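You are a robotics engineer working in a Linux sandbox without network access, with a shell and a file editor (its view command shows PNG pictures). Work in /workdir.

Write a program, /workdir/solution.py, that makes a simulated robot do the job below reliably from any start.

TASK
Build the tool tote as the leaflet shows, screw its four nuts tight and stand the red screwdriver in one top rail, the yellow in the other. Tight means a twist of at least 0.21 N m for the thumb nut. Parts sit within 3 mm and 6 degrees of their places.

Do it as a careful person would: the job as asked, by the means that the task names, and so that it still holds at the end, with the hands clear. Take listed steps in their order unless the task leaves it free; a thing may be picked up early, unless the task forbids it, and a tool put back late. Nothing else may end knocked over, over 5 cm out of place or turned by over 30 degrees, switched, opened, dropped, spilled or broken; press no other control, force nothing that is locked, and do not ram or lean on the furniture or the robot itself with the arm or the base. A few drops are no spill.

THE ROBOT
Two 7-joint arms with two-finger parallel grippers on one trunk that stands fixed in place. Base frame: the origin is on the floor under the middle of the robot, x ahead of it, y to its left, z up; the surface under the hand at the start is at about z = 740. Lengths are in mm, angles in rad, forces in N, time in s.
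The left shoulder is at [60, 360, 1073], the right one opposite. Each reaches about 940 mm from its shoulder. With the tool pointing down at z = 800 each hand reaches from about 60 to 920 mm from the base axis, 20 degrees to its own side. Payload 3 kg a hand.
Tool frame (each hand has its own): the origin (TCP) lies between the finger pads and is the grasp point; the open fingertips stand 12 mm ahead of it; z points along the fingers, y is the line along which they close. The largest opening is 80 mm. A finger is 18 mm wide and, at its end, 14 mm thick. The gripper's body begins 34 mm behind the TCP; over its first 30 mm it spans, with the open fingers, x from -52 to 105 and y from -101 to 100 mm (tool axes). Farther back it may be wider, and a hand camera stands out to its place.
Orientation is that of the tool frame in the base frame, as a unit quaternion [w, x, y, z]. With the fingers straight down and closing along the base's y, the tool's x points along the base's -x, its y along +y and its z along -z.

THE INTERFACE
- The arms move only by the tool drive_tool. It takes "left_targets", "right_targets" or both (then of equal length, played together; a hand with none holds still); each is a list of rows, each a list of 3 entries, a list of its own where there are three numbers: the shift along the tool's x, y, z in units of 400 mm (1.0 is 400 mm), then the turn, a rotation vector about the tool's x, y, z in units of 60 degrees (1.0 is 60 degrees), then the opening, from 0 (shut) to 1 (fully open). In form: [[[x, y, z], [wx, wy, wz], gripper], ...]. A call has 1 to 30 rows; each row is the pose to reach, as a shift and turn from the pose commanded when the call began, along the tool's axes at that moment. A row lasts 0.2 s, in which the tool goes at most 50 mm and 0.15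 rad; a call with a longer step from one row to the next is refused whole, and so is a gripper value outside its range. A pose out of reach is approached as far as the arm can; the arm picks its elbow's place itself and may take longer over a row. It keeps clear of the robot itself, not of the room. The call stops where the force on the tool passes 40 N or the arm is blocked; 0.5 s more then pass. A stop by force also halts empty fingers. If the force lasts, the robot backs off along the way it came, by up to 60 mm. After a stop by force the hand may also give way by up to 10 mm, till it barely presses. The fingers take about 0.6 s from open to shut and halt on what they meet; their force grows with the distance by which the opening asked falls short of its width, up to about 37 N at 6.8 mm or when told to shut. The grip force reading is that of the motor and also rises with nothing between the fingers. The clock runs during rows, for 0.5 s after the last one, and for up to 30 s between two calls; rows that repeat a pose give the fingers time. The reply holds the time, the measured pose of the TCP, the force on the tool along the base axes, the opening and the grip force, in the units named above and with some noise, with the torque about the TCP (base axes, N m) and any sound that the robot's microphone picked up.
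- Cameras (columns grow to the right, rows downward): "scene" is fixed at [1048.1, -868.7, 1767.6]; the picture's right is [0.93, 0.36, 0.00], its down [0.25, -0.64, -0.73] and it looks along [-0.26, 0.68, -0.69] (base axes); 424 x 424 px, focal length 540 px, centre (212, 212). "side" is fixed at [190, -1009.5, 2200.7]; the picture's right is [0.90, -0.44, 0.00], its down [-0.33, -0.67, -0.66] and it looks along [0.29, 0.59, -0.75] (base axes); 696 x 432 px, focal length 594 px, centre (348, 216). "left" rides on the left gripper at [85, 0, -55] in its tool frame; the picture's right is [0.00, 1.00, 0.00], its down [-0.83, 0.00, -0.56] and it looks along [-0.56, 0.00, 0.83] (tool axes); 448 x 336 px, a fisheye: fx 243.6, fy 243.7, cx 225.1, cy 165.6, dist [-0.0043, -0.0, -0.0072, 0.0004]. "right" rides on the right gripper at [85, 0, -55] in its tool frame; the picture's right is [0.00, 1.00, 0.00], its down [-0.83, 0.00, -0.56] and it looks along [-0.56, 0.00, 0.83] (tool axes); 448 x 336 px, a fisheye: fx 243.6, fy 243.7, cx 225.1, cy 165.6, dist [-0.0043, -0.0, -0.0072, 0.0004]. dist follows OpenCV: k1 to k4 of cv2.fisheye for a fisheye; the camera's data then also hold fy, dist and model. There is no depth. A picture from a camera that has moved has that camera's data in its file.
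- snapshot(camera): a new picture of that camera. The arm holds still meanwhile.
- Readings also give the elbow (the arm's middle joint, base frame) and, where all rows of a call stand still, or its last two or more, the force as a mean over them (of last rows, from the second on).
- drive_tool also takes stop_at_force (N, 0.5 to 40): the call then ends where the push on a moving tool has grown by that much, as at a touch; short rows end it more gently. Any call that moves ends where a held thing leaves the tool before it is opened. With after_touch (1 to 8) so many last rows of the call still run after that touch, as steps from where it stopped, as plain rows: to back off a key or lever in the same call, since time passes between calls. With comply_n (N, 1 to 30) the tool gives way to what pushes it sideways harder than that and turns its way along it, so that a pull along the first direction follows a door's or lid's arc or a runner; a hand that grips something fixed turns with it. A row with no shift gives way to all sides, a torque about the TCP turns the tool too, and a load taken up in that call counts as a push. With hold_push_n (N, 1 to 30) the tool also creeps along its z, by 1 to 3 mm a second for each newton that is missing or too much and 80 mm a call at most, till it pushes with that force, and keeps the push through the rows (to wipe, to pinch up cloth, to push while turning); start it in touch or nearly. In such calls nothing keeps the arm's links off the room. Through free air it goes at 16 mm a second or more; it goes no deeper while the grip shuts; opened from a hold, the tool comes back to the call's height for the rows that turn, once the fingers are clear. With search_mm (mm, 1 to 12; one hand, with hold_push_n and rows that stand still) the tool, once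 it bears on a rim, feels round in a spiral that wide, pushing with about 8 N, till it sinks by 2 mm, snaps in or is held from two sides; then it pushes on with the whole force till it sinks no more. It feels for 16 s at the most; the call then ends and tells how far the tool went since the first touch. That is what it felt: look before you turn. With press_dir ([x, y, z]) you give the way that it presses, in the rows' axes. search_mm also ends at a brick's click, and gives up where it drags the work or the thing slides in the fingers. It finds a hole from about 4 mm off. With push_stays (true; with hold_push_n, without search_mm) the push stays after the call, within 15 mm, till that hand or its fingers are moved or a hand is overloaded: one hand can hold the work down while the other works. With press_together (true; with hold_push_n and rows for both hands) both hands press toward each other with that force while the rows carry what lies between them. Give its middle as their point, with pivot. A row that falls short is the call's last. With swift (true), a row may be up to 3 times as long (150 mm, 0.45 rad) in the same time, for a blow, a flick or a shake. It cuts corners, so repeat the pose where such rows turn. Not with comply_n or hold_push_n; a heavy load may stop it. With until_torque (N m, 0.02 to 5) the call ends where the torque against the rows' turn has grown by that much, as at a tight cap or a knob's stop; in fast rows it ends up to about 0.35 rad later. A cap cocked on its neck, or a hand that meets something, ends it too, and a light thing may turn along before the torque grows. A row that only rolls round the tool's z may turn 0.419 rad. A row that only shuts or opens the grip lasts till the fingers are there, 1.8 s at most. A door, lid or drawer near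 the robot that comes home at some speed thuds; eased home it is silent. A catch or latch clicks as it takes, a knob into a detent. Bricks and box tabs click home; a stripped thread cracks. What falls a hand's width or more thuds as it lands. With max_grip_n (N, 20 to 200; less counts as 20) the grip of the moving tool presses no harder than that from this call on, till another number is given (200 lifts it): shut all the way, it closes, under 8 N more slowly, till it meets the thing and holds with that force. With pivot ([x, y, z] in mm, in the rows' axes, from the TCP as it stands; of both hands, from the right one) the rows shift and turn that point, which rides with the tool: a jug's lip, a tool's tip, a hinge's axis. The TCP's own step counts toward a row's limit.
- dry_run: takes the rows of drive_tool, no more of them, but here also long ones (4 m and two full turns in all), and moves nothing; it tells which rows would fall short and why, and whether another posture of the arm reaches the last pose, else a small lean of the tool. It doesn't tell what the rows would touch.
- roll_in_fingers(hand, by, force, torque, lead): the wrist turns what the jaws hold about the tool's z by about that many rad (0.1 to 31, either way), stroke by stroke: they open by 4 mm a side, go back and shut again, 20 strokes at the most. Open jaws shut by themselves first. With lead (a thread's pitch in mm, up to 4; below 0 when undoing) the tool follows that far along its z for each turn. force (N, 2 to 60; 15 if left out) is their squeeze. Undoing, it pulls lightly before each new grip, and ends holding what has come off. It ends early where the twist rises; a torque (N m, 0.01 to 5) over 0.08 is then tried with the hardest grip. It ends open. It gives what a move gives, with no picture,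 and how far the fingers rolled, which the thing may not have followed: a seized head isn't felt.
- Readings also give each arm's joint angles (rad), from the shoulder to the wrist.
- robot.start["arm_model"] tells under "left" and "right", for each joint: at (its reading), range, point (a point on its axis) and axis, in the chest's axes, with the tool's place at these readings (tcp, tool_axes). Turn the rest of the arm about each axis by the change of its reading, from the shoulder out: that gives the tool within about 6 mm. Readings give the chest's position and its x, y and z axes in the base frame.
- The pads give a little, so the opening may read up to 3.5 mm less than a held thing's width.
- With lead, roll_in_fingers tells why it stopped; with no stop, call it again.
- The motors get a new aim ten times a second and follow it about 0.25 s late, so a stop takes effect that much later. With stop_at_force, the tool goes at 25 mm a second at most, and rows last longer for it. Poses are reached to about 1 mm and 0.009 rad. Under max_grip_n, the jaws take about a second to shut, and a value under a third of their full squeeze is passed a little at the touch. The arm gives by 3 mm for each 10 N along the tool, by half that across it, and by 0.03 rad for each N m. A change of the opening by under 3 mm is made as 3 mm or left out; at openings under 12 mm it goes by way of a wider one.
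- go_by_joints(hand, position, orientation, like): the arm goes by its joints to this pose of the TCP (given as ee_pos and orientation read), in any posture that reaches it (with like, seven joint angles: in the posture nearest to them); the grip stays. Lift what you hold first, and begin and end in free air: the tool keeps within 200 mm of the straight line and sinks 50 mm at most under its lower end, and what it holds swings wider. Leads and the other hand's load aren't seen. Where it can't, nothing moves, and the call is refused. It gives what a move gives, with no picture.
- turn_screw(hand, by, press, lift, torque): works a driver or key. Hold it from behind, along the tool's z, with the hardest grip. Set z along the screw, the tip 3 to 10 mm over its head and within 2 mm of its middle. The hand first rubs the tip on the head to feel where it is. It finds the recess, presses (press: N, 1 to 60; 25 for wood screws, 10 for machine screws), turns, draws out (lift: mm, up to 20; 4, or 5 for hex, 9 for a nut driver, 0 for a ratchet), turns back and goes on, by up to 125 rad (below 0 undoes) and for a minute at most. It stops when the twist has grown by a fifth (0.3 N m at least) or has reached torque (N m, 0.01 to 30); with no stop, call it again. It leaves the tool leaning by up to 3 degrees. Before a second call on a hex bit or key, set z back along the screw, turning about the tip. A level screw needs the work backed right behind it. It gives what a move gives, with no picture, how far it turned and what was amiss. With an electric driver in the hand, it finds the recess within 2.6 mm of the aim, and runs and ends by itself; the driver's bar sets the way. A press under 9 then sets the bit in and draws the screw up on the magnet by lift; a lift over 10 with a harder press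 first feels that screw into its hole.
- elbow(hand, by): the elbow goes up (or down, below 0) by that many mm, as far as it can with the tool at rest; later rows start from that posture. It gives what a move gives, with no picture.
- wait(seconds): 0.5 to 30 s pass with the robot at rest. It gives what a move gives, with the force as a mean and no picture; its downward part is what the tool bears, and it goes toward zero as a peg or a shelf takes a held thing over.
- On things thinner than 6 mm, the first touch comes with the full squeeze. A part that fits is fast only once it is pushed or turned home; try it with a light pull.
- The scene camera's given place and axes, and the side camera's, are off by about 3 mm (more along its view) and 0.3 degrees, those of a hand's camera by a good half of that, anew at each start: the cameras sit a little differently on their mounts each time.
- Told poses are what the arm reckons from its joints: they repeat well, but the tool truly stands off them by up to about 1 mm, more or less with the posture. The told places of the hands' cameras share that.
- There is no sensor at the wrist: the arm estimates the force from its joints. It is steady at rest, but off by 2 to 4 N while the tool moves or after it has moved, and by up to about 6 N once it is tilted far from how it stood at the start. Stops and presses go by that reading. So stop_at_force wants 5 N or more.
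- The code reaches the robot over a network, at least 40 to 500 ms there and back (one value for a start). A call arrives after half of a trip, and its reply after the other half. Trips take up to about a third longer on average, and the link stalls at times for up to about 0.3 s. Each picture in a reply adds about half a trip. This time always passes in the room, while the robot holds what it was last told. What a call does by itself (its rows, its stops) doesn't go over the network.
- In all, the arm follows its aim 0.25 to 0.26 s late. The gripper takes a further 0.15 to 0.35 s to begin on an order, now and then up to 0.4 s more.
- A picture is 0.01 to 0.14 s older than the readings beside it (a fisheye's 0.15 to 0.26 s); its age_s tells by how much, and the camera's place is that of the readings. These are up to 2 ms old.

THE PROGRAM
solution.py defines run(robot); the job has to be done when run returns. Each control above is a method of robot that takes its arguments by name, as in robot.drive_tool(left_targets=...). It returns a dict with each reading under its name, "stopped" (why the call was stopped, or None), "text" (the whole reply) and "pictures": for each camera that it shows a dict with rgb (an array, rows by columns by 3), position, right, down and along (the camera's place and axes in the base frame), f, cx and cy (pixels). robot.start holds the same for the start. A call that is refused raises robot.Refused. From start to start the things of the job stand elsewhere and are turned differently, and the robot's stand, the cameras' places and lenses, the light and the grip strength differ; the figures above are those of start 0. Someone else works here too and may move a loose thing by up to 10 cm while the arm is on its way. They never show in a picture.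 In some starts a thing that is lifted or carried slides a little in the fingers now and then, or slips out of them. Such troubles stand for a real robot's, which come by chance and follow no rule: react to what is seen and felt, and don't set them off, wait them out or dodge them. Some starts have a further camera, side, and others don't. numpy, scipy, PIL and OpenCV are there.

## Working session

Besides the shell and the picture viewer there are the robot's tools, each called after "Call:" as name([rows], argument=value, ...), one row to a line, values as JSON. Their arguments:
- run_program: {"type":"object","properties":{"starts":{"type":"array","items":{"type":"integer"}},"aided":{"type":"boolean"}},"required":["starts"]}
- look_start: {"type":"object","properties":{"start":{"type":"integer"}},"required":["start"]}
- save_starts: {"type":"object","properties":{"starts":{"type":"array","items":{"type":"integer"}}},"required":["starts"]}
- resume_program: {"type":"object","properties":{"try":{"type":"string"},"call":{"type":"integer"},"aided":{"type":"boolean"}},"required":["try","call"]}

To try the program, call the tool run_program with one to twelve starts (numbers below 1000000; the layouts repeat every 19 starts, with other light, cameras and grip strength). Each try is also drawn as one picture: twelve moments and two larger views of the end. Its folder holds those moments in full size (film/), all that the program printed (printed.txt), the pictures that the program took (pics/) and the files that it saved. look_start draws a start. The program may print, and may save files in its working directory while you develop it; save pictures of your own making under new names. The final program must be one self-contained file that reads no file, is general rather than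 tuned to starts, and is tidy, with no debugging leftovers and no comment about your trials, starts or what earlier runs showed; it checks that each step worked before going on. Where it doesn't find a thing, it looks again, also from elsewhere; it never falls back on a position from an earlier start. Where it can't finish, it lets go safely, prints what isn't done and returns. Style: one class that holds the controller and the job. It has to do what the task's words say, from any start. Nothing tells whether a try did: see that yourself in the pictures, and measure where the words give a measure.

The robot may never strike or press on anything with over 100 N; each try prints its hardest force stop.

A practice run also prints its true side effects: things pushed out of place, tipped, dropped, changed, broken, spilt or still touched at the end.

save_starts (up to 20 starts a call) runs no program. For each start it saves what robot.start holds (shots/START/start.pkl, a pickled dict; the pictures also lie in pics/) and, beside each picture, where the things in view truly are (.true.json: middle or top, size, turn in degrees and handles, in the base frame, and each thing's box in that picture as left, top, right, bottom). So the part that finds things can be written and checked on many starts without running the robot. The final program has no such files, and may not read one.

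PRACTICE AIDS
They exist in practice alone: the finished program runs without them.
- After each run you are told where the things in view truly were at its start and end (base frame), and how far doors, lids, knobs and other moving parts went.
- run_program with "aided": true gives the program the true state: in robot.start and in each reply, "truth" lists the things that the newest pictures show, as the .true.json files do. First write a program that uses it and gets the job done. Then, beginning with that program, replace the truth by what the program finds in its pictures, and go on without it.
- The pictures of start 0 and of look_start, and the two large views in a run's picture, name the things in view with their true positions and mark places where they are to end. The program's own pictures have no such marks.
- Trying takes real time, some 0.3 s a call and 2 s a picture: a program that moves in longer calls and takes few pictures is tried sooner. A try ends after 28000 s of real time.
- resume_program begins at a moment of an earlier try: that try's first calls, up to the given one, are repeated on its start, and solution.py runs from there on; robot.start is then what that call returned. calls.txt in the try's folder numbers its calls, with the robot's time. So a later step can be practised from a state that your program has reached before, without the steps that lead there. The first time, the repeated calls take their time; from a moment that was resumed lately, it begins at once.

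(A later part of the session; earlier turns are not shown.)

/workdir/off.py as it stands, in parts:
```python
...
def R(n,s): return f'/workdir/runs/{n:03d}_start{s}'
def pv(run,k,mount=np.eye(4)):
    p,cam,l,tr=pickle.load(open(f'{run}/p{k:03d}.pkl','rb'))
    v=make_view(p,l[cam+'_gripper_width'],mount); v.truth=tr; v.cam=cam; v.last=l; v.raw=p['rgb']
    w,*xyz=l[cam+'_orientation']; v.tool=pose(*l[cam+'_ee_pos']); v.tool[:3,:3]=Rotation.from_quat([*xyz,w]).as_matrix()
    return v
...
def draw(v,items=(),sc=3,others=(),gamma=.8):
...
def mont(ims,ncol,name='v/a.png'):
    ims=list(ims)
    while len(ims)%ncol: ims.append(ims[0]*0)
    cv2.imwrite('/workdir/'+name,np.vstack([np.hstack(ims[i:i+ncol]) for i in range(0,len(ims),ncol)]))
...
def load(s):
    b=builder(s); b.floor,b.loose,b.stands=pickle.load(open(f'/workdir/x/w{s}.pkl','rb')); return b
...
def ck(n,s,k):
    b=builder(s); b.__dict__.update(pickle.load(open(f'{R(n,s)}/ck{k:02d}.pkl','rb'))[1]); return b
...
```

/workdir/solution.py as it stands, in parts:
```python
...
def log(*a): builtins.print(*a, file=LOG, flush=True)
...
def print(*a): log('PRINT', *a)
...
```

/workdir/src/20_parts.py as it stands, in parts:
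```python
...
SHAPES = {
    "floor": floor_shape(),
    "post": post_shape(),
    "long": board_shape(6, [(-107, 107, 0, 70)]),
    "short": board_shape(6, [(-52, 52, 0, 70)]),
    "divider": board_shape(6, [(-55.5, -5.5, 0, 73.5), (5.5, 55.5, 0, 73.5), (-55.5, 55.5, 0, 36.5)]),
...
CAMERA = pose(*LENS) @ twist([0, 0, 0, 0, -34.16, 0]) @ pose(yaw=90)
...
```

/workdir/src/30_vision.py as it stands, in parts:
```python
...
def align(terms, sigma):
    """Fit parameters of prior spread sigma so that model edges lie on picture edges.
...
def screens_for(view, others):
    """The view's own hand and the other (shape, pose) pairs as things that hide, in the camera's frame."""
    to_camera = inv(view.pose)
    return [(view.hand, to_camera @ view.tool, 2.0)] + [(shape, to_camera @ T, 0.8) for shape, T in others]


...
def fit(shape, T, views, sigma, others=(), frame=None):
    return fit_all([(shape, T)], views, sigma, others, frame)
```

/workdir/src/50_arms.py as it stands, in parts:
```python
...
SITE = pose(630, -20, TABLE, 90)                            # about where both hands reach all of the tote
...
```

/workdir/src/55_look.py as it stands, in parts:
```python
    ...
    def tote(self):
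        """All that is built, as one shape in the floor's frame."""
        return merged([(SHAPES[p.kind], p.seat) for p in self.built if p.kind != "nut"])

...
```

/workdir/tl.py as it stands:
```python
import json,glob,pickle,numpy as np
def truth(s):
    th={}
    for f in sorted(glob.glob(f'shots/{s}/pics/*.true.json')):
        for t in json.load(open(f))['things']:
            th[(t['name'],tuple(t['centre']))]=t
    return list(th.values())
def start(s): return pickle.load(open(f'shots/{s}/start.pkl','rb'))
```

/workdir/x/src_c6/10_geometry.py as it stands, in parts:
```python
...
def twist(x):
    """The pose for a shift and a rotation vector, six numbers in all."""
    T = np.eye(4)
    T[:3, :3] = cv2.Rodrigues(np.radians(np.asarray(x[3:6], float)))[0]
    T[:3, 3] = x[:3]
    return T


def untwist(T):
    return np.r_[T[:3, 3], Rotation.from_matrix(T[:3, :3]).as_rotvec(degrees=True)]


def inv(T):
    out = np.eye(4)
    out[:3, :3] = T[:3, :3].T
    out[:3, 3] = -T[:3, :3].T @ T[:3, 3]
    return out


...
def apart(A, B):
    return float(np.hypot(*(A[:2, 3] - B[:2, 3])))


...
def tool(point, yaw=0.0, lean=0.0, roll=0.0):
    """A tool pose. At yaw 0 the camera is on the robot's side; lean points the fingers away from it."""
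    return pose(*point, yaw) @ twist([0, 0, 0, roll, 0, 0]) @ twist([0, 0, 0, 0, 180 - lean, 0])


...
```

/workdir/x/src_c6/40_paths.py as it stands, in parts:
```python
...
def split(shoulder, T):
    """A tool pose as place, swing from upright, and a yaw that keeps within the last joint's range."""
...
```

View /workdir/v/a.png

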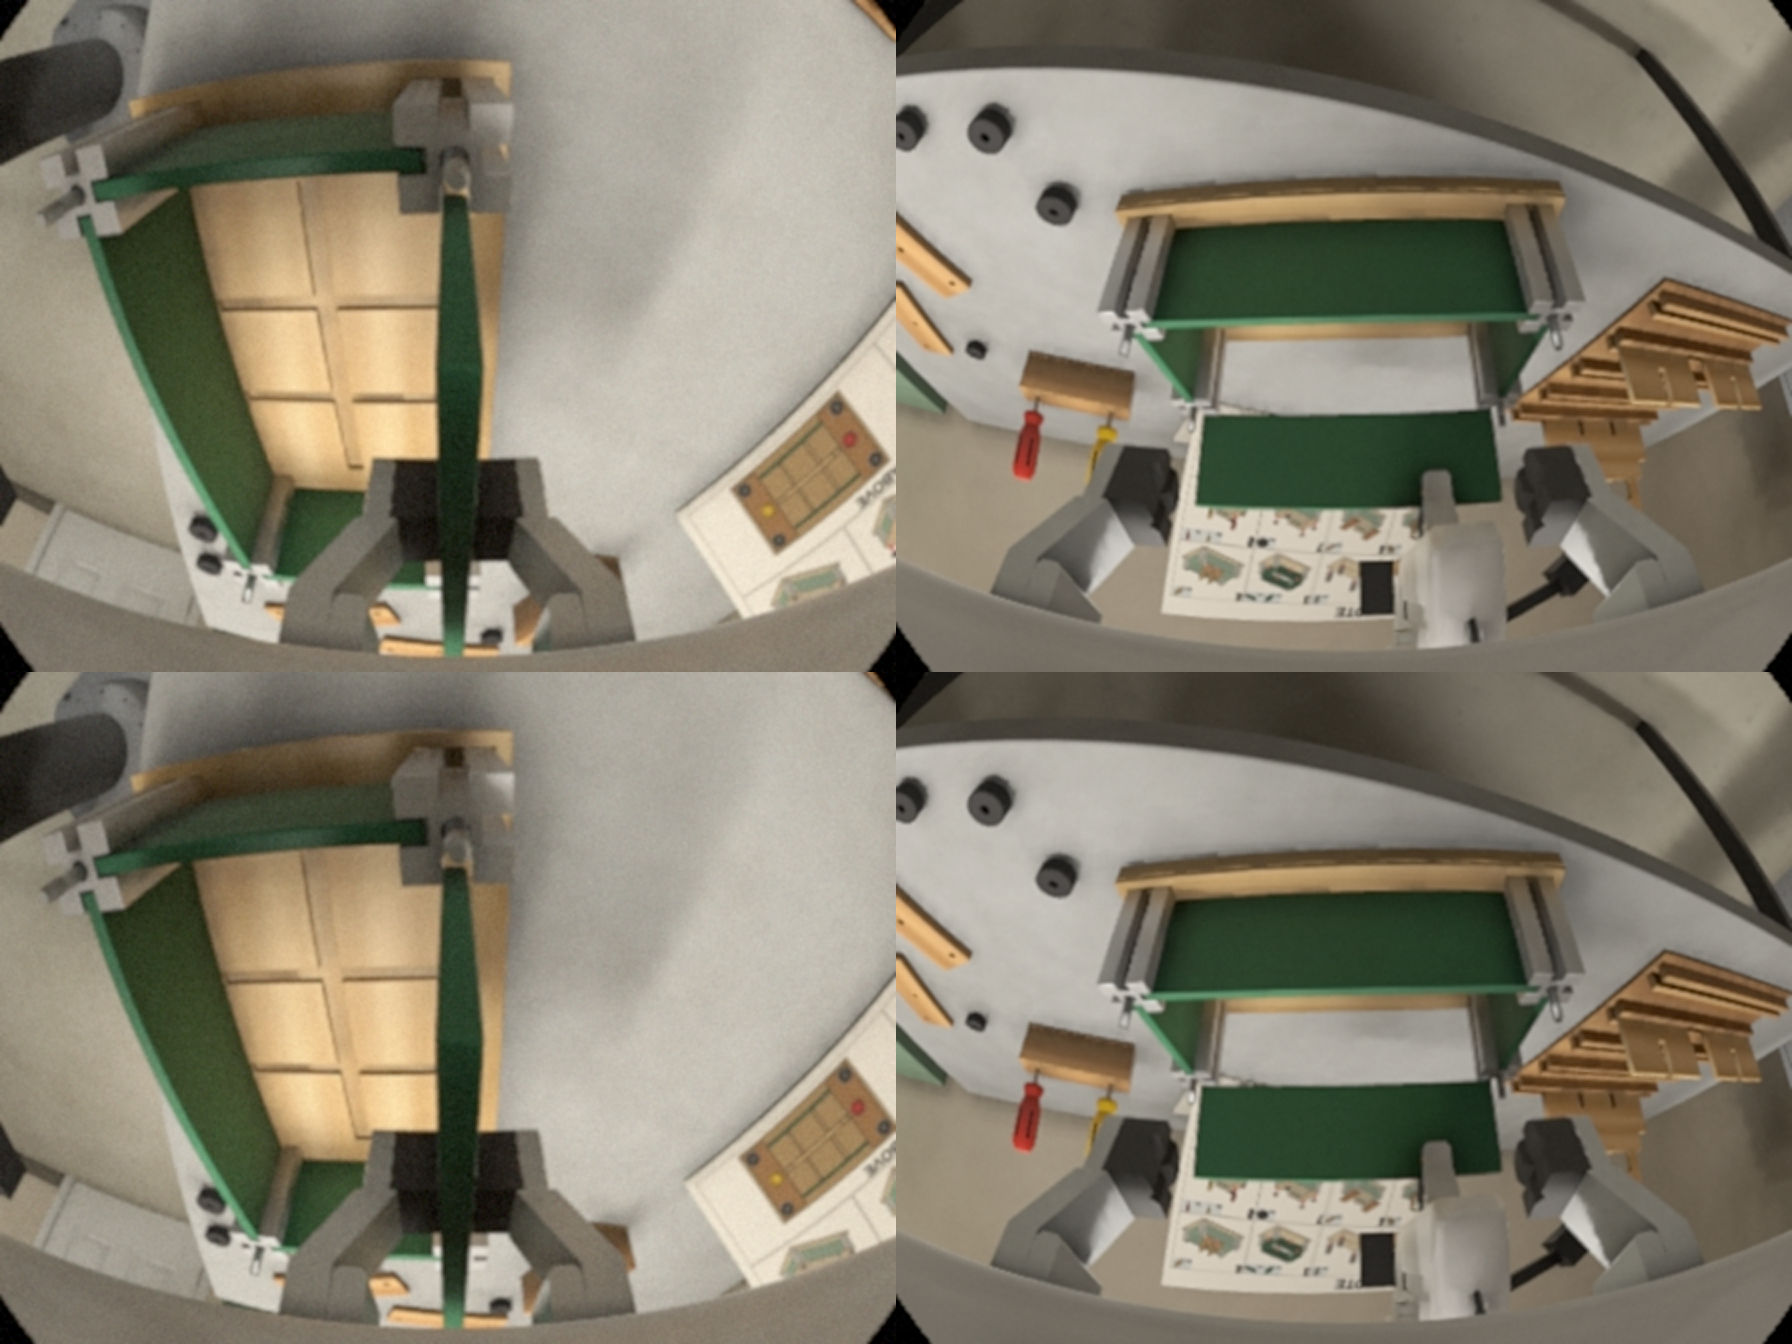

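```bash
cd /workdir && python - <<'E'
from off import *
ims=[draw(pv(R(21,s),k),sc=2) for s,k in ((43,102),(43,103),(57,126),(57,127))]
mont(ims,2)
E
```

```text
(no output)
```

View /workdir/v/a.png

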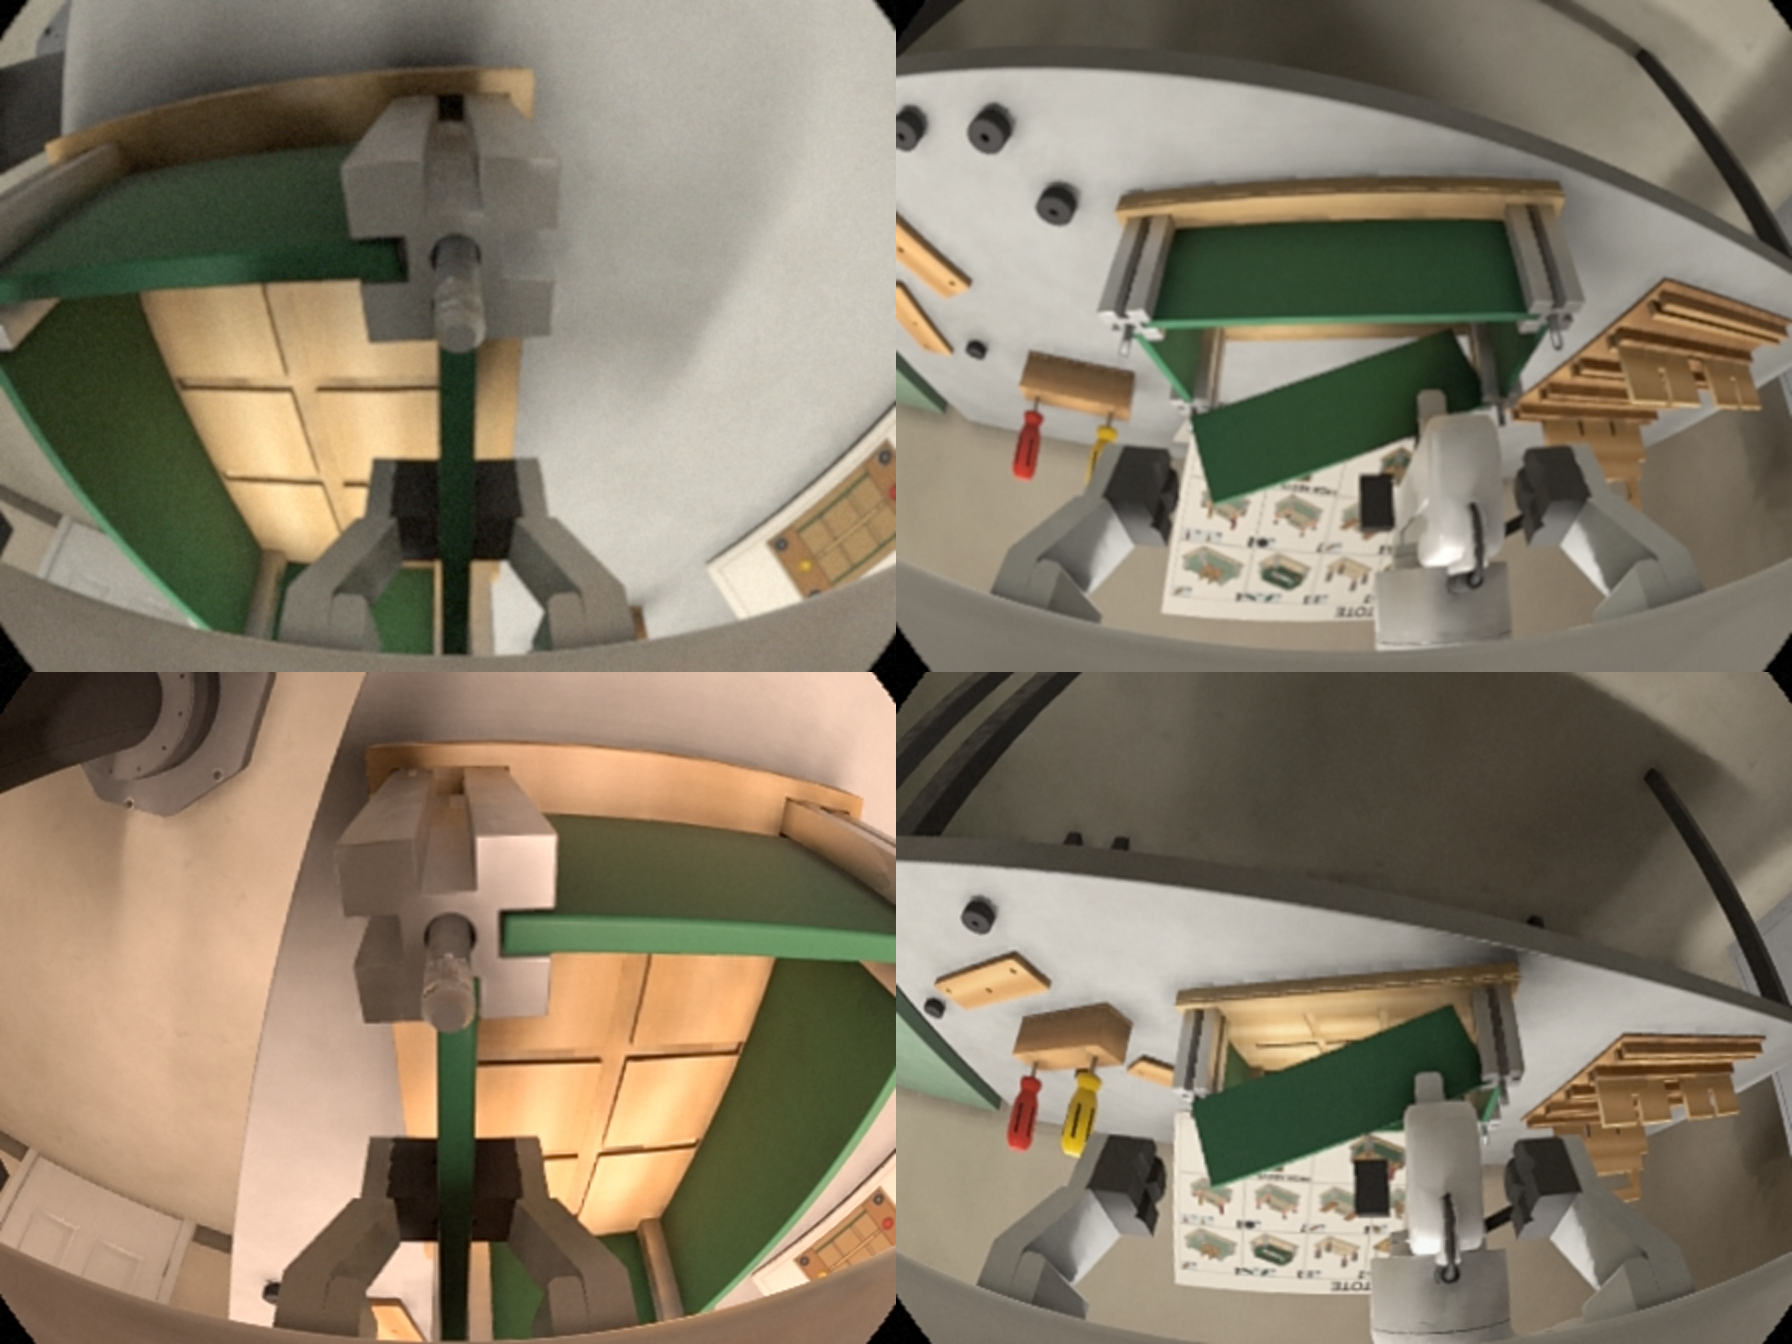

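```bash
cd /workdir && cat > t.py <<'E'
import re,glob,numpy as np
np.set_printoptions(precision=2,suppress=True,linewidth=200)
for kind in ('long','handle'):
  print(kind)
  for f in sorted(glob.glob('runs/02[01]_start*/log.txt')):
    acc=None;out=[]
    for l in open(f):
        if l.startswith('== ck'): acc=np.zeros(6);n=0;done=False
        m=re.match(r'held %s \[([^\]]*)\] ([\d.]+)'%kind,l)
        if m and not done: acc+=np.array(m.group(1).split(),float);n+=1
        m=re.match(r'height %s 0 (\S+)'%kind,l)
        if m and not done: done=True; out.append(f'n{n} y{acc[1]:+.1f} roll{acc[3]:+.1f} yaw{acc[5]:+.1f} h{m.group(1):>5}')
    print(f[5:17].ljust(13),' | '.join(out[:3]))
E
python t.py
```

```text
long
020_start39/  
020_start40/  n2 y+0.3 roll+0.0 yaw+0.0 h  1.2 | n5 y+0.1 roll+0.3 yaw+0.2 h 55.8
020_start41/  
020_start43/  
020_start44/  n2 y+0.2 roll+0.1 yaw-0.2 h  0.8 | n3 y+0.2 roll+0.4 yaw-0.1 h  0.6
020_start45/  n2 y+0.3 roll+0.1 yaw+0.1 h  1.5
020_start46/  n2 y+0.2 roll+0.1 yaw-0.1 h  0.1 | n2 y+0.3 roll-0.2 yaw-0.2 h -1.0
020_start48/  n4 y+0.5 roll-0.2 yaw-0.3 h  0.8 | n3 y+0.5 roll+0.0 yaw-0.2 h  0.4
020_start49/  n2 y+0.3 roll+0.1 yaw+0.1 h  0.7 | n4 y+0.6 roll-0.2 yaw-0.3 h  1.4
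020_start51/  n4 y+0.7 roll+0.1 yaw-0.0 h -0.2 | n3 y+0.6 roll-0.4 yaw-0.1 h  0.5
020_start53/  n2 y+0.4 roll-0.0 yaw-0.2 h  0.5 | n2 y+0.4 roll+0.0 yaw-0.2 h  1.3
020_start54/  
021_start24/  n2 y+0.1 roll+0.1 yaw+0.1 h  0.8 | n2 y+0.1 roll-0.0 yaw+0.1 h  0.3
021_start39/  n2 y+0.3 roll+0.0 yaw+0.2 h  0.2 | n2 y+0.3 roll-0.0 yaw+0.1 h  1.9
021_start41/  n2 y+0.2 roll-0.1 yaw-0.3 h  1.2 | n2 y+0.2 roll-0.1 yaw-0.3 h  0.5
021_start42/  n2 y+0.5 roll-0.0 yaw-0.1 h  1.3 | n3 y+0.5 roll-0.1 yaw-0.2 h  1.1
021_start43/  n2 y+0.3 roll-0.1 yaw+0.2 h  0.5 | n4 y+1.5 roll-0.2 yaw-1.3 h 13.0 | n2 y+0.2 roll-0.7 yaw-0.3 h 65.8
021_start45/  n2 y+0.3 roll-0.1 yaw-0.0 h  0.6 | n2 y+0.2 roll+0.3 yaw+0.3 h  1.0
021_start47/  n2 y+0.6 roll-0.4 yaw+0.0 h  0.1
021_start52/  n2 y+0.3 roll-0.0 yaw+0.1 h  0.5 | n3 y+0.1 roll+0.3 yaw+0.2 h  1.8
021_start54/  
021_start57/  n2 y+0.1 roll-0.1 yaw-0.1 h  0.6 | n2 y+0.6 roll-0.2 yaw-0.8 h 12.4 | n2 y+0.4 roll-0.2 yaw+0.4 h 64.0
handle
020_start39/  
020_start40/  n2 y+0.2 roll+0.0 yaw+0.1 h  0.6
020_start41/  
020_start43/  
020_start44/  n3 y+0.1 roll+0.6 yaw+0.3 h  1.3
020_start45/  
020_start46/  n4 y+0.6 roll-0.2 yaw-0.5 h  0.1
020_start48/  n2 y+0.3 roll-0.1 yaw-0.2 h  0.8
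020_start49/  n2 y+0.4 roll+0.1 yaw+0.1 h  0.9
020_start51/  n3 y+0.3 roll+0.4 yaw+0.5 h  2.7
020_start53/  n3 y+0.8 roll+0.4 yaw-0.3 h  1.5
020_start54/  
021_start24/  n2 y+0.4 roll-0.3 yaw-0.4 h  0.5
021_start39/  n2 y+0.6 roll-0.3 yaw-0.3 h  0.0
021_start41/  n2 y+0.3 roll-0.1 yaw-0.4 h  0.4
021_start42/  n2 y+0.5 roll+0.2 yaw+0.0 h  0.3
021_start43/  
021_start45/  n2 y+0.2 roll+0.1 yaw+0.1 h  0.6
021_start47/  
021_start52/  n2 y+0.5 roll-0.1 yaw-0.2 h  0.3
021_start54/  
021_start57/  n2 y+0.1 roll+0.1 yaw-0.4 h 34.6
```

```bash
cd /workdir && cat > t.py <<'E'
from off import *
import re
for n,s in [(21,43),(21,57),(21,24),(21,42),(21,52),(21,45),(21,41)]:
    L=open(R(n,s)+'/log.txt').read().split('== ck')
    cnt=0
    for blk in L[1:]:
        if 'height long 0' not in blk or 'sight long' not in blk: continue
        k=int(blk.split()[0]); b=ck(n,s,k)
        pre=blk.split('height long 0')[0]
        pics=re.findall(r'pic (\d+) left\ntote left.*\n.*pic (\d+) right',pre)
        parts=[p for p in b.loose if p.kind=='long']
        move=min(filter(None,map(b.plan_seat,parts)),key=lambda m:m.cost+apart(m.part.pose,SITE)/200)
        g=inv(move.grasp); out=[]
        for a,c in pics[:2]:
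            own=pv(R(n,s),int(a),b.mount['left']); own.tool=own.told@inv(CAMERA)
            T,q,_=fit(b.tote(),b.floor,[own],(3,3,1,.2,.2,1),[(SHAPES['long'],own.tool@g)])
            terms=[(own,SHAPES['long'],lambda x,A=inv(own.pose)@own.tool:A@twist(x)@g,screens_for(own,[(b.tote(),T)]))]
            x,q,sp=align(terms,(3,.4,3,.4,3,.4)); out.append(f'{x} {q:.2f}')
        print(s,k,move.grasp[0,3].round(),' | '.join(out),sp[[1,3,5]])
E
python t.py
```

```text
43 12 -45.0 [-1.62  0.28  0.33  0.06 -0.44  0.23] 0.88 | [-1.57  0.29  0.43 -0.   -0.4   0.22] 0.82 [0.08 0.11 0.09]
43 14 60.0 [ 0.36  0.3  -1.56  0.09 -0.3   0.23] 0.75 | [ 0.07  0.29 -1.66  0.1   0.02  0.26] 0.82 [0.07 0.11 0.1 ]
57 17 -45.0 [-1.71  0.03 -1.17  0.05 -0.78  0.02] 0.91 | [-2.41  0.02 -1.27  0.04  0.02  0.03] 0.92 [0.06 0.1  0.07]
57 19 60.0 [ 0.81  0.01 -2.09  0.04 -1.01  0.03] 0.97 | [ 0.73  0.03 -1.96  0.   -0.97  0.  ] 0.96 [0.06 0.1  0.09]
24 13 -45.0 [-1.45  0.09 -0.27  0.06 -0.08  0.14] 0.83 | [-1.78  0.11 -0.46  0.12  0.53  0.13] 0.80 [0.06 0.1  0.07]
24 15 60.0 [ 0.44  0.09 -0.16  0.08 -0.93  0.15] 0.89 | [ 0.54  0.11 -0.3  -0.   -0.83  0.13] 0.85 [0.06 0.11 0.09]
42 10 -45.0 [ 1.29  0.4  -0.45  0.12 -0.26 -0.06] 0.88 | [ 1.18  0.41 -0.4   0.16 -0.09 -0.05] 0.76 [0.07 0.13 0.08]
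42 12 -60.0 [-1.83  0.41 -1.12  0.12 -1.29 -0.05] 0.92 | [-1.79  0.39 -0.86  0.13 -0.96 -0.03] 0.85 [0.07 0.11 0.11]
52 15 -45.0 [0.64 0.2  0.31 0.23 1.52 0.18] 0.84 | [0.49 0.21 0.77 0.13 1.55 0.18] 0.89 [0.1  0.11 0.1 ]
52 17 -60.0 [-0.33  0.27 -0.76  0.12 -0.91  0.05] 0.85 | [-0.18  0.25 -0.28  0.2  -0.1   0.06] 0.83 [0.09 0.12 0.12]
45 8 -45.0 [ 0.33  0.25 -1.99  0.12 -0.42  0.08] 0.93 | [ 0.77  0.28 -1.04 -0.23  1.75  0.1 ] 0.74 [0.06 0.11 0.07]
45 10 -60.0 [ 0.87  0.24 -1.05 -0.01 -0.83  0.09] 0.89 | [ 0.18  0.23 -1.5   0.    0.1   0.1 ] 0.92 [0.06 0.11 0.09]
41 9 -45.0 [-1.04  0.15 -0.95  0.05 -0.26 -0.2 ] 0.79 | [-1.15  0.12 -0.63 -0.04 -0.21 -0.19] 0.78 [0.07 0.1  0.08]
41 11 -60.0 [-2.18  0.1  -0.56  0.07 -0.04 -0.11] 0.83 | [-1.72  0.1  -0.27  0.07  0.36 -0.15] 0.76 [0.09 0.12 0.12]
```

```bash
cd /workdir && cat > bt.sh <<'E'
#!/bin/bash
# bt.sh RUN START PATTERN N [K]: N lines before the K-th trouble that matches
f=$(printf 'runs/%03d_start%d/log.txt' $1 $2)
n=$(grep -n "^TROUBLE.*$3" $f | sed -n "${5:-1}p" | cut -d: -f1)
sed -n "$((n-$4-1)),$((n-2))p" $f | sed -e 's/  #/#/' -e 's/ drive / /' -e 's/stopped in row \([0-9]*\) (\w* hand): the force on the tool changed by as much.*/STOP r\1/' -e 's/ T=\[[^]]*\]//' -e 's/, /,/g' -e 's/  */ /g' | cut -c1-150
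E
chmod +x bt.sh; for a in "24 1" "39 1" "41 1" "45 1" "52 1" "57 1" "57 2"; do set -- $a; echo "## $1"; ./bt.sh 21 $1 "tote is not" 7 $2; done
```

```text
## 24
#487 t=897.5 l [2] p=[623.5,-24.1,826.6] F=[0.5,-2.0,0.5] w=6.1 g=36.0 
#488 t=899.3 l [6,7] p=[622.5,-25.3,820.2] F=[-0.9,-2.7,2.3] w=6.1 g=35.7 STOP r5
height divider 3 1.6
#489 t=900.6 l [2] p=[622.8,-24.5,820.3] F=[0.8,-1.5,0.5] w=18.0 g=0.0 
#490 t=902.5 l [6] p=[619.3,-25.0,865.2] F=[0.6,-1.7,0.6] w=18.0 g=0.1 
#491 pic 148 left
tote left [-2. 2.31 2.02 -0.6 -0.2 0.32] 0.32 [0.09 0.11 0.09 0.06 0.07 0.06]
## 39
#174 t=337.6 l [20] p=[551.1,107.0,819.6] F=[2.4,1.6,0.8] w=34.9 g=21.1 
#175 t=339.1 l [2] p=[550.5,105.9,820.3] F=[1.0,-1.8,-0.3] w=47.0 g=0.0 
#176 t=341.0 l [6] p=[550.3,106.1,865.1] F=[1.3,-1.5,-0.3] w=47.0 g=0.1 
#177 t=345.8 l [20] p=[574.2,16.4,977.4] F=[0.7,-0.9,0.8] w=47.0 g=0.0 
#178 t=348.1 l [8] p=[580.2,-9.1,989.8] F=[0.6,0.4,1.2] w=47.0 g=0.0 
#179 pic 52 left
tote left [-7.3 10.66 0.4 -0.11 0.03 -6.32] 0.21 [0.2 0.16 0.44 0.13 0.17 0.06]
## 41
#360 pic 111 right
tote right [ 3.31 -0.64 1.26 0.06 -0.03 -0.9 ] 0.42 [0.28 0.15 0.15 0.11 0.07 0.04]
held divider [-0.04 0.02 0.11 -0.04 0.15 -0.07] 0.73 [0.3 0.09 0.21 0.14 0.28 0.19]
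miss 3.02 -1.3
#361 t=742.4 l [2] p=[619.0,6.7,895.6] F=[2.4,-2.3,0.1] w=6.1 g=40.4 
#362 pic 112 left
tote left [ 1.06 -0.35 -0.77 -0.12 -0.45 -0.46] 0.29 [0.06 0.1 0.07 0.06 0.06 0.04]
## 45
#397 t=644.3 r [1] p=[579.4,-5.1,868.4] F=[-0.7,2.1,1.9] w=51.2 g=28.0 
#398 t=645.3 r [2] p=[579.6,-5.1,867.1] F=[-0.9,1.4,4.6] w=51.2 g=28.2 
#399 t=646.2 r [2] p=[579.5,-5.4,866.2] F=[-0.9,3.1,4.8] w=51.2 g=27.9 
#400 t=647.2 r [2] p=[580.0,-5.2,866.2] F=[-1.1,3.6,4.6] w=51.2 g=27.9 
#401 t=648.2 r [2] p=[579.6,-5.1,866.2] F=[-0.7,3.9,4.4] w=51.2 g=28.1 
#402 pic 120 right
tote right [-0.7 1.27 -0.99 -0.38 -0.09 -0.38] 0.32 [0.25 0.12 0.19 0.07 0.12 0.07]
## 52
tote right [-6.65 -1.06 0.94 -0.23 0.42 -0.53] 0.64 [0.16 0.16 0.13 0.09 0.06 0.05]
held nut [ 0.06 0.09 -0.16 0.02 -0.63 0. ] 0.81 [0.58 0.13 0.39 0.37 0.59 0.4 ]
miss 4.89 21.2
#573 t=1044.4 r [1] p=[590.3,-146.1,893.1] F=[-1.0,-1.3,-0.3] w=27.0 g=35.6 
#574 t=1045.7 r [3] p=[590.3,-146.4,872.0] F=[-1.5,-1.7,1.1] w=27.0 g=34.9 
#575 pic 164 right
tote right [-2.82 -1.52 -2.28 0.1 -0.16 0.06] 0.26 [0.15 0.26 0.18 0.13 0.07 0.09]
## 57
#600 t=1011.8 l [2] p=[647.0,38.9,976.3] F=[-2.6,0.4,-1.6] w=8.8 g=30.9 stops so far: 1,the hardest at 40 N
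#601 t=1012.8 l [2] p=[647.0,38.9,976.2] F=[-2.6,0.5,-1.6] w=8.8 g=30.3 stops so far: 1,the hardest at 40 N
#602 t=1013.9 l [2] p=[647.2,39.1,977.1] F=[-2.7,-0.4,-1.5] w=8.8 g=30.9 stops so far: 1,the hardest at 40 N
#603 pic 176 left
tote left [ 2.7 -0.62 -0.17 -0.15 0.28 -0.53] 0.38 [0.13 0.15 0.29 0.13 0.12 0.04]
#604 pic 177 right
tote right [-6.22 2.29 0.3 0.12 0.06 0.38] 0.21 [0.1 0.21 0.13 0.09 0.06 0.08]
## 57
#925 t=1575.6 r [2] p=[700.3,-92.8,966.6] F=[0.9,0.4,1.6] w=26.4 g=31.1 stops so far: 1,the hardest at 40 N
#926 t=1576.6 r [2] p=[700.3,-92.8,966.7] F=[1.0,0.4,1.6] w=26.4 g=31.1 stops so far: 1,the hardest at 40 N
#927 t=1577.6 r [2] p=[700.1,-94.0,966.8] F=[0.3,1.6,1.3] w=26.4 g=30.9 stops so far: 1,the hardest at 40 N
#928 pic 262 right
tote right [ 0.56 2.29 -1.47 -0. 0.17 0.32] 0.39 [0.13 0.18 0.25 0.13 0.09 0.06]
#929 pic 263 left
tote left [ 5.29 0.48 -0.26 -0.05 0.1 1.11] 0.32 [0.11 0.37 0.23 0.12 0.06 0.04]
```

```bash
cd /workdir && f() { ./bt.sh 21 $1 "tote is not" $2 $3 | grep -v ' pic ' | sed -e 's/\] \(0\.[0-9]*\) \[.*/] \1/' -e 's/ t=[0-9.]*//' -e 's/ w=.*STOP/ STOP/' -e 's/ w=.*//'; }; f 24 75 1 | grep -v '\[2\] p'; echo; f 41 50 1 | grep -v '\[2\] p'; echo;  f 45 22 1
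```

```text
#450 l [3] p=[622.4,-24.1,896.0] F=[-0.3,-0.2,-1.3]
tote left [ 0.27 0.22 -0.02 -0.08 0.02 -0. ] 0.76
tote right [-0.74 0.72 -0.76 -0.02 -0.15 -0.08] 0.81
held divider [ 0.19 0.11 -0.15 0.32 0.07 0.3 ] 0.72
miss 0.72 -0.2
#456 l [20,7] p=[621.7,-25.3,821.1] F=[0.3,-0.8,1.4] STOP r20
height divider 0 3.7
#457 l [5,7] p=[621.5,-25.2,820.8] F=[-0.4,-0.6,1.2] STOP r3
height divider 0 3.4
#458 l [4] p=[621.6,-25.0,826.0] F=[0.8,-0.5,0.9]
tote left [-0.25 -0.33 0.39 -0.17 0.13 -0.01] 0.69
tote right [-1.21 0.86 -1.41 0.11 -0.07 -0.01] 0.77
held divider [-0.07 -0.33 0.04 -0.15 0.12 0.12] 0.61
miss 0.36 -0.2
#461 l [6,7] p=[621.2,-25.5,820.8] F=[0.2,-1.6,1.1] STOP r5
height divider 1 2.9
#462 l [4,7] p=[621.0,-24.9,820.5] F=[-0.4,-2.6,1.7] STOP r3
height divider 1 2.6
#463 l [4] p=[621.9,-24.2,825.2] F=[0.3,-1.6,-0.6]
tote left [-0.06 0.13 0.01 -0.18 0.18 -0.05] 0.66
tote right [-2.03 0.54 -1.52 0.2 -0.13 -0.05] 0.76
held divider [ 1.36 0.05 -0.52 0.01 0.81 0.21] 0.59
held divider [ 1.46 0.06 -0.57 0.01 0.89 0.22] 0.59
miss 0.93 -0.1
#467 l [6,7] p=[622.2,-24.9,820.3] F=[-2.8,-1.8,1.6] STOP r5
height divider 2 2.8
#468 l [4,7] p=[622.0,-24.8,820.1] F=[-0.8,-2.4,1.0] STOP r3
height divider 2 2.6
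#469 l [4] p=[622.3,-23.7,824.0] F=[-2.5,-2.3,-0.5]
tote left [ 0.13 0.28 0.33 0. -0.02 -0.06] 0.62
tote right [-4.81 0.13 -1. 0.15 -0.08 0.13] 0.85
held divider [ 1.35 0.09 -0.77 0.02 0.38 -0.1 ] 0.61
miss 3.06 -0.9
tote left [-0.85 0.08 0.45 0.01 -0.02 0.25] 0.64
tote right [-6.86 -2.61 -0.54 0.04 -0.48 0.58] 0.68
held divider [ 0.03 -0. -0.03 -0.02 1.22 -0.03] 0.66
miss 1.72 -0.6
tote left [-0.33 2.56 0.98 0.14 -0.04 0.36] 0.45
tote right [-0.34 -5.04 0.24 0.13 -0.18 -0.46] 0.44
held divider [ 0.28 0.21 0.1 0.03 1.49 -0.13] 0.72
miss 1.26 -1.8
#488 l [6,7] p=[622.5,-25.3,820.2] F=[-0.9,-2.7,2.3] STOP r5
height divider 3 1.6
#490 l [6] p=[619.3,-25.0,865.2] F=[0.6,-1.7,0.6]
tote left [-2. 2.31 2.02 -0.6 -0.2 0.32] 0.32

rack [ 0.27 -0.63 -0.36 -0.12 0.04 0.06] 0.71
sight divider [ 0.27 -0.15 -0.37 0.16 0.04 0.07] 0.74
#336 l [5] p=[661.0,412.3,856.1] F=[0.3,-1.3,0.4]
rack [-0.14 -0.1 0.12 0.01 0.01 0.03] 0.57
sight divider [-0.17 -0.15 0.17 -0.18 -0.03 0.06] 0.51
#338 l [1] p=[660.2,411.8,840.6] F=[-1.8,-0.7,-0.5]
#339 l [12,np.int64(8)] p=[660.4,412.5,811.4] F=[-1.0,-1.5,0.0]
#341 l [3] p=[660.2,412.3,832.9] F=[-0.7,-2.5,0.7]
#342 l [19] p=[622.7,7.2,924.3] F=[-0.2,-1.1,0.7]
#343 r [20] p=[643.6,-222.1,939.8] F=[-3.4,-1.8,-2.7]
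tote left [-0.38 0.35 -0.56 0.16 0.23 0.02] 0.78
tote right [-0.21 0.15 -0.85 0.03 -0.15 -0.3 ] 0.84
held divider [-0.16 0.23 -2.97 0.04 0.16 -0.28] 0.72
miss 1.34 28.8
#346 l [3] p=[622.9,6.3,896.2] F=[1.1,-0.1,1.8]
tote left [-0.01 -0.05 0.15 0.03 0.06 0.02] 0.76
tote right [ 1.54 -0.31 -0.56 -0. -0.05 -0.34] 0.84
held divider [ 0.11 0.05 -2.7 -0.28 -0.51 -0.41] 0.59
held divider [ 0.07 0.04 -3.03 -0.28 -0.28 -0.41] 0.59
miss 1.54 2.6
tote left [-0.24 -0.79 0.25 0.1 0.07 -0. ] 0.72
tote right [ 7.83 -0.43 -0.07 -0.02 -0.18 -0.46] 0.77
held divider [ 0.79 -0.01 0.67 -0.05 1.65 -0.03] 0.48
held divider [-0.32 -0.01 0.93 -0.08 3.03 -0.08] 0.49
miss 1.57 -1.4
tote left [-0.62 -2.59 0.94 -0.32 0.07 -0.05] 0.62
tote right [ 3.31 -0.64 1.26 0.06 -0.03 -0.9 ] 0.42
held divider [-0.04 0.02 0.11 -0.04 0.15 -0.07] 0.73
miss 3.02 -1.3
tote left [ 1.06 -0.35 -0.77 -0.12 -0.45 -0.46] 0.29

#388 r [2] p=[574.4,-400.6,755.0] F=[-1.0,1.5,0.7]
#389 r [3] p=[573.9,-400.5,776.6] F=[-1.1,0.5,-1.4]
#390 r [20] p=[581.6,11.4,896.1] F=[-1.4,-0.2,-0.5]
#391 r [2] p=[579.8,11.8,892.8] F=[-1.0,0.0,-0.7]
tote right [-6.75 -1.64 -2.25 -0.11 0.04 -0.1 ] 0.57
held rail [-0.73 0. -0.48 -0.05 -0.03 0.35] 0.78
miss 10.74 26.9
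#393 r [2] p=[579.8,1.4,891.8] F=[-1.3,1.5,-1.2]
#394 r [3] p=[580.3,1.1,867.3] F=[-1.6,0.4,3.7]
#395 r [2] p=[580.1,1.0,866.4] F=[-0.9,-0.8,4.6]
tote right [ 2.52 0.49 0.23 -0.43 0.29 -0.48] 0.39
held rail [ 0.62 -0.03 -0.3 0.14 -2.25 -0.05] 0.84
miss 8.2 2.3
#397 r [1] p=[579.4,-5.1,868.4] F=[-0.7,2.1,1.9]
#398 r [2] p=[579.6,-5.1,867.1] F=[-0.9,1.4,4.6]
#399 r [2] p=[579.5,-5.4,866.2] F=[-0.9,3.1,4.8]
#400 r [2] p=[580.0,-5.2,866.2] F=[-1.1,3.6,4.6]
#401 r [2] p=[579.6,-5.1,866.2] F=[-0.7,3.9,4.4]
tote right [-0.7 1.27 -0.99 -0.38 -0.09 -0.38] 0.32
```

```bash
cd /workdir && grep -n "pic 1[01][0-9] " runs/021_start41/log.txt | sed -n '4,14p' | tr '\n' ' '; python - <<'E'
from off import *
ks=(104,106,108,110,105,107,109,111)
vs=[pv(R(21,41),k) for k in ks]
for k,v in zip(ks,vs): print(k,v.cam,untwist(v.told),[ (t['name'],t['centre'],t['yaw']) for t in (v.truth or []) if 'floor' in t['name']])
mont([draw(v,sc=1.1) for v in vs],4)
E
```

```text
532:  #337 pic 103 left 541:  #344 pic 104 left 543:  #345 pic 105 right 551:  #350 pic 106 left 553:  #351 pic 107 right 561:  #355 pic 108 left 563:  #356 pic 109 right 570:  #359 pic 110 left 572:  #360 pic 111 right 577:  #362 pic 112 left 584:  #366 pic 113 right 104 left [540.    -6.   979.8  100.26 116.65  35.25] [('tote floor', [648.0, -19.0, 793.0], 98.0)]
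106 left [538.6   -6.5  950.   100.8  115.92  35.99] [('tote floor', [648.0, -19.0, 793.0], 98.0)]
108 left [539.1   -4.8  949.3  101.15 116.03  34.3 ] [('tote floor', [648.0, -19.0, 793.0], 98.0)]
110 left [537.3   -6.   947.1  100.25 114.75  36.49] [('tote floor', [648.0, -19.0, 793.0], 98.0)]
105 right [ 643.6  -322.    954.3     0.02  156.82   88.15] [('tote floor', [648.0, -19.0, 793.0], 98.0)]
107 right [ 643.5  -322.    954.3     0.02  156.82   88.15] [('tote floor', [648.0, -19.0, 793.0], 98.0)]
109 right [ 643.5  -322.    954.3     0.02  156.82   88.15] [('tote floor', [648.0, -19.0, 793.0], 98.0)]
111 right [ 643.5  -322.    954.3     0.02  156.82   88.15] [('tote floor', [648.0, -19.0, 793.0], 98.0)]
```

View /workdir/v/a.png

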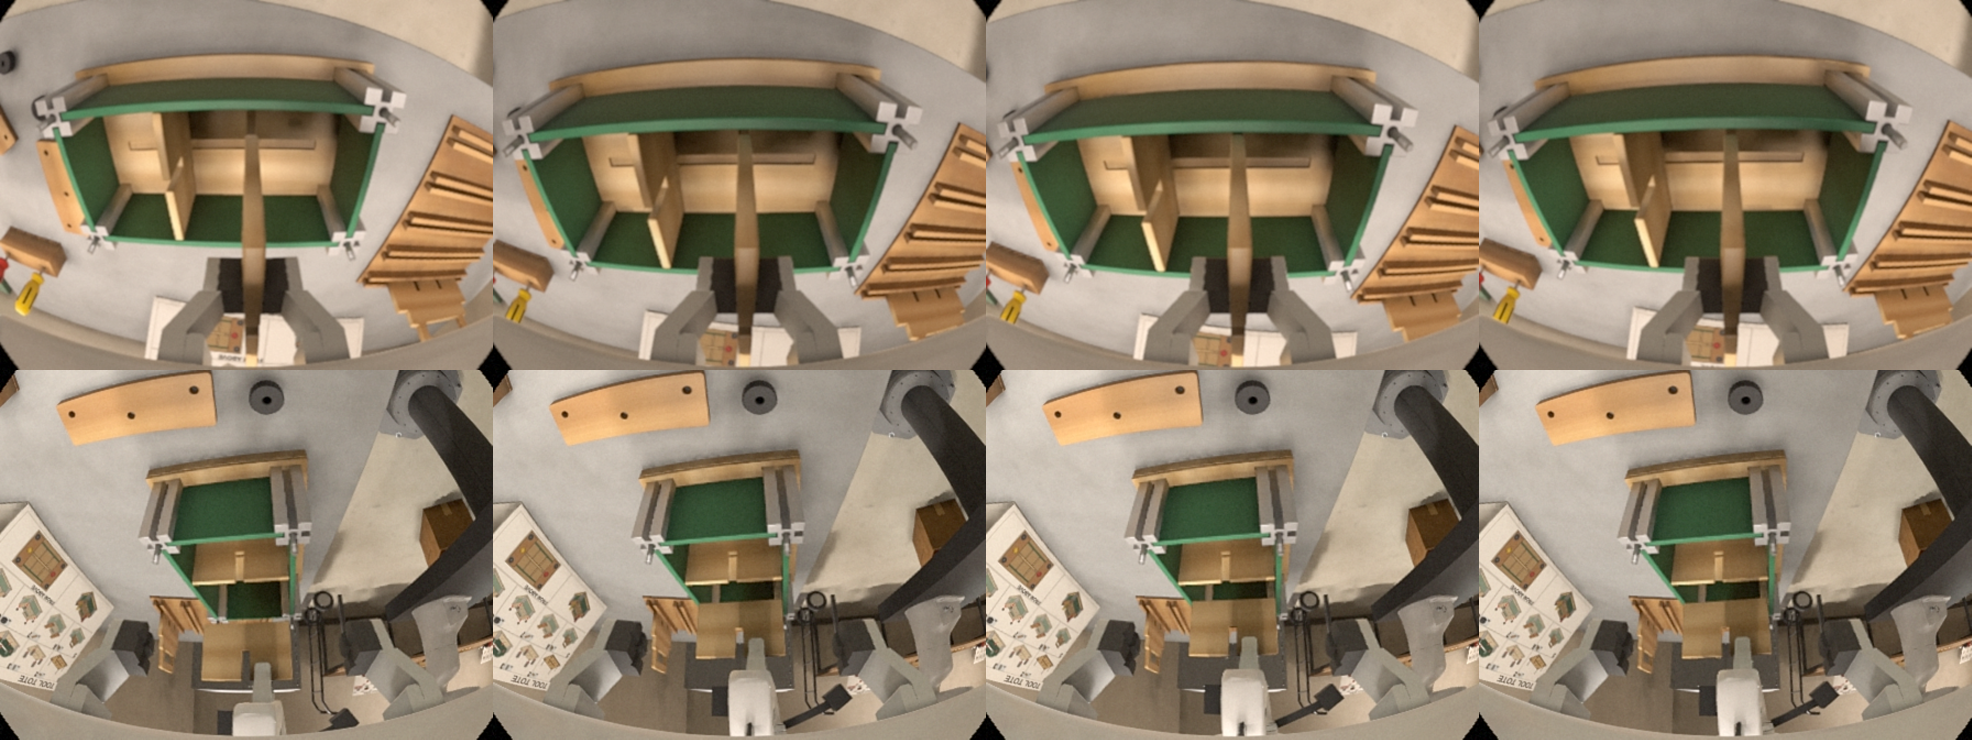

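```bash
cd /workdir && python - <<'E'
from off import *
import glob
for s in (41,43,57,24,52,45,39):
    n=len(glob.glob(R(21,s)+'/ck*.pkl'))
    out=[]
    for k in range(n):
        F=pickle.load(open(f'{R(21,s)}/ck{k:02d}.pkl','rb'))[1]['floor'][:3,:3]
        out.append('%d'%np.log10(np.abs(F.T@F-np.eye(3)).max()+1e-17))
    print(s,' '.join(out))
import timeit
T=twist([1,2,3,4,5,6]); print(timeit.timeit(lambda:inv(T),number=10000),timeit.timeit(lambda:np.linalg.inv(T),number=10000))
E
```

```text
41 -15 -14 -12 -12 -12 -15 -14 -10 -8 -7 -5 -5 -4 -3 -15 -13 -12 -11 -10 -7 -5 -3 -2 -15 -14 -13 -11
43 -16 -14 -13 -13 -13 -13 -13 -13 -15 -14 -12 -11 -10 -8 -8 -5 -15 -5 -15
57 -15 -13 -12 -10 -9 -8 -8 -8 -8 -8 -8 -8 -8 -8 -8 -15 -13 -12 -11 -11 -8 -4 -3 -2 -16 -13 -12 -11 -9 -7 -5 -4 -4 -2 -15 -14 -12
24 -15 -14 -12 -12 -12 -12 -12 -12 -12 -15 -13 -12 -11 -9 -8 -8 -6 -4 -15 -14 -13 -12 -8 -7 -7 -5 -5 -4 -2 0
52 -15 -14 -13 -11 -11 -11 -15 -14 -14 -14 -14 -14 -14 -12 -11 -11 -9 -9 -7 -6 -4 -3 -2 -1 -15 -15 -12 -10 -9 -9 -7 -6 -4
45 -15 -13 -12 -12 -15 -14 -12 -11 -10 -8 -8 -7 -5 -4 -2 -1 -16 -16 -15 -14 -11 -10 -10 -9 -9 -8 -8 -6 -5 -3
39 -15 -14 -12 -11 -11 -11 -11 -11 -15 -13 -12 -11 -9 -9 -8 -6 -4 -3 -2 -15 -14 -11 -8 -7 -6 -6 -5 -5
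0.05145160700340057 0.04338305500277784
```

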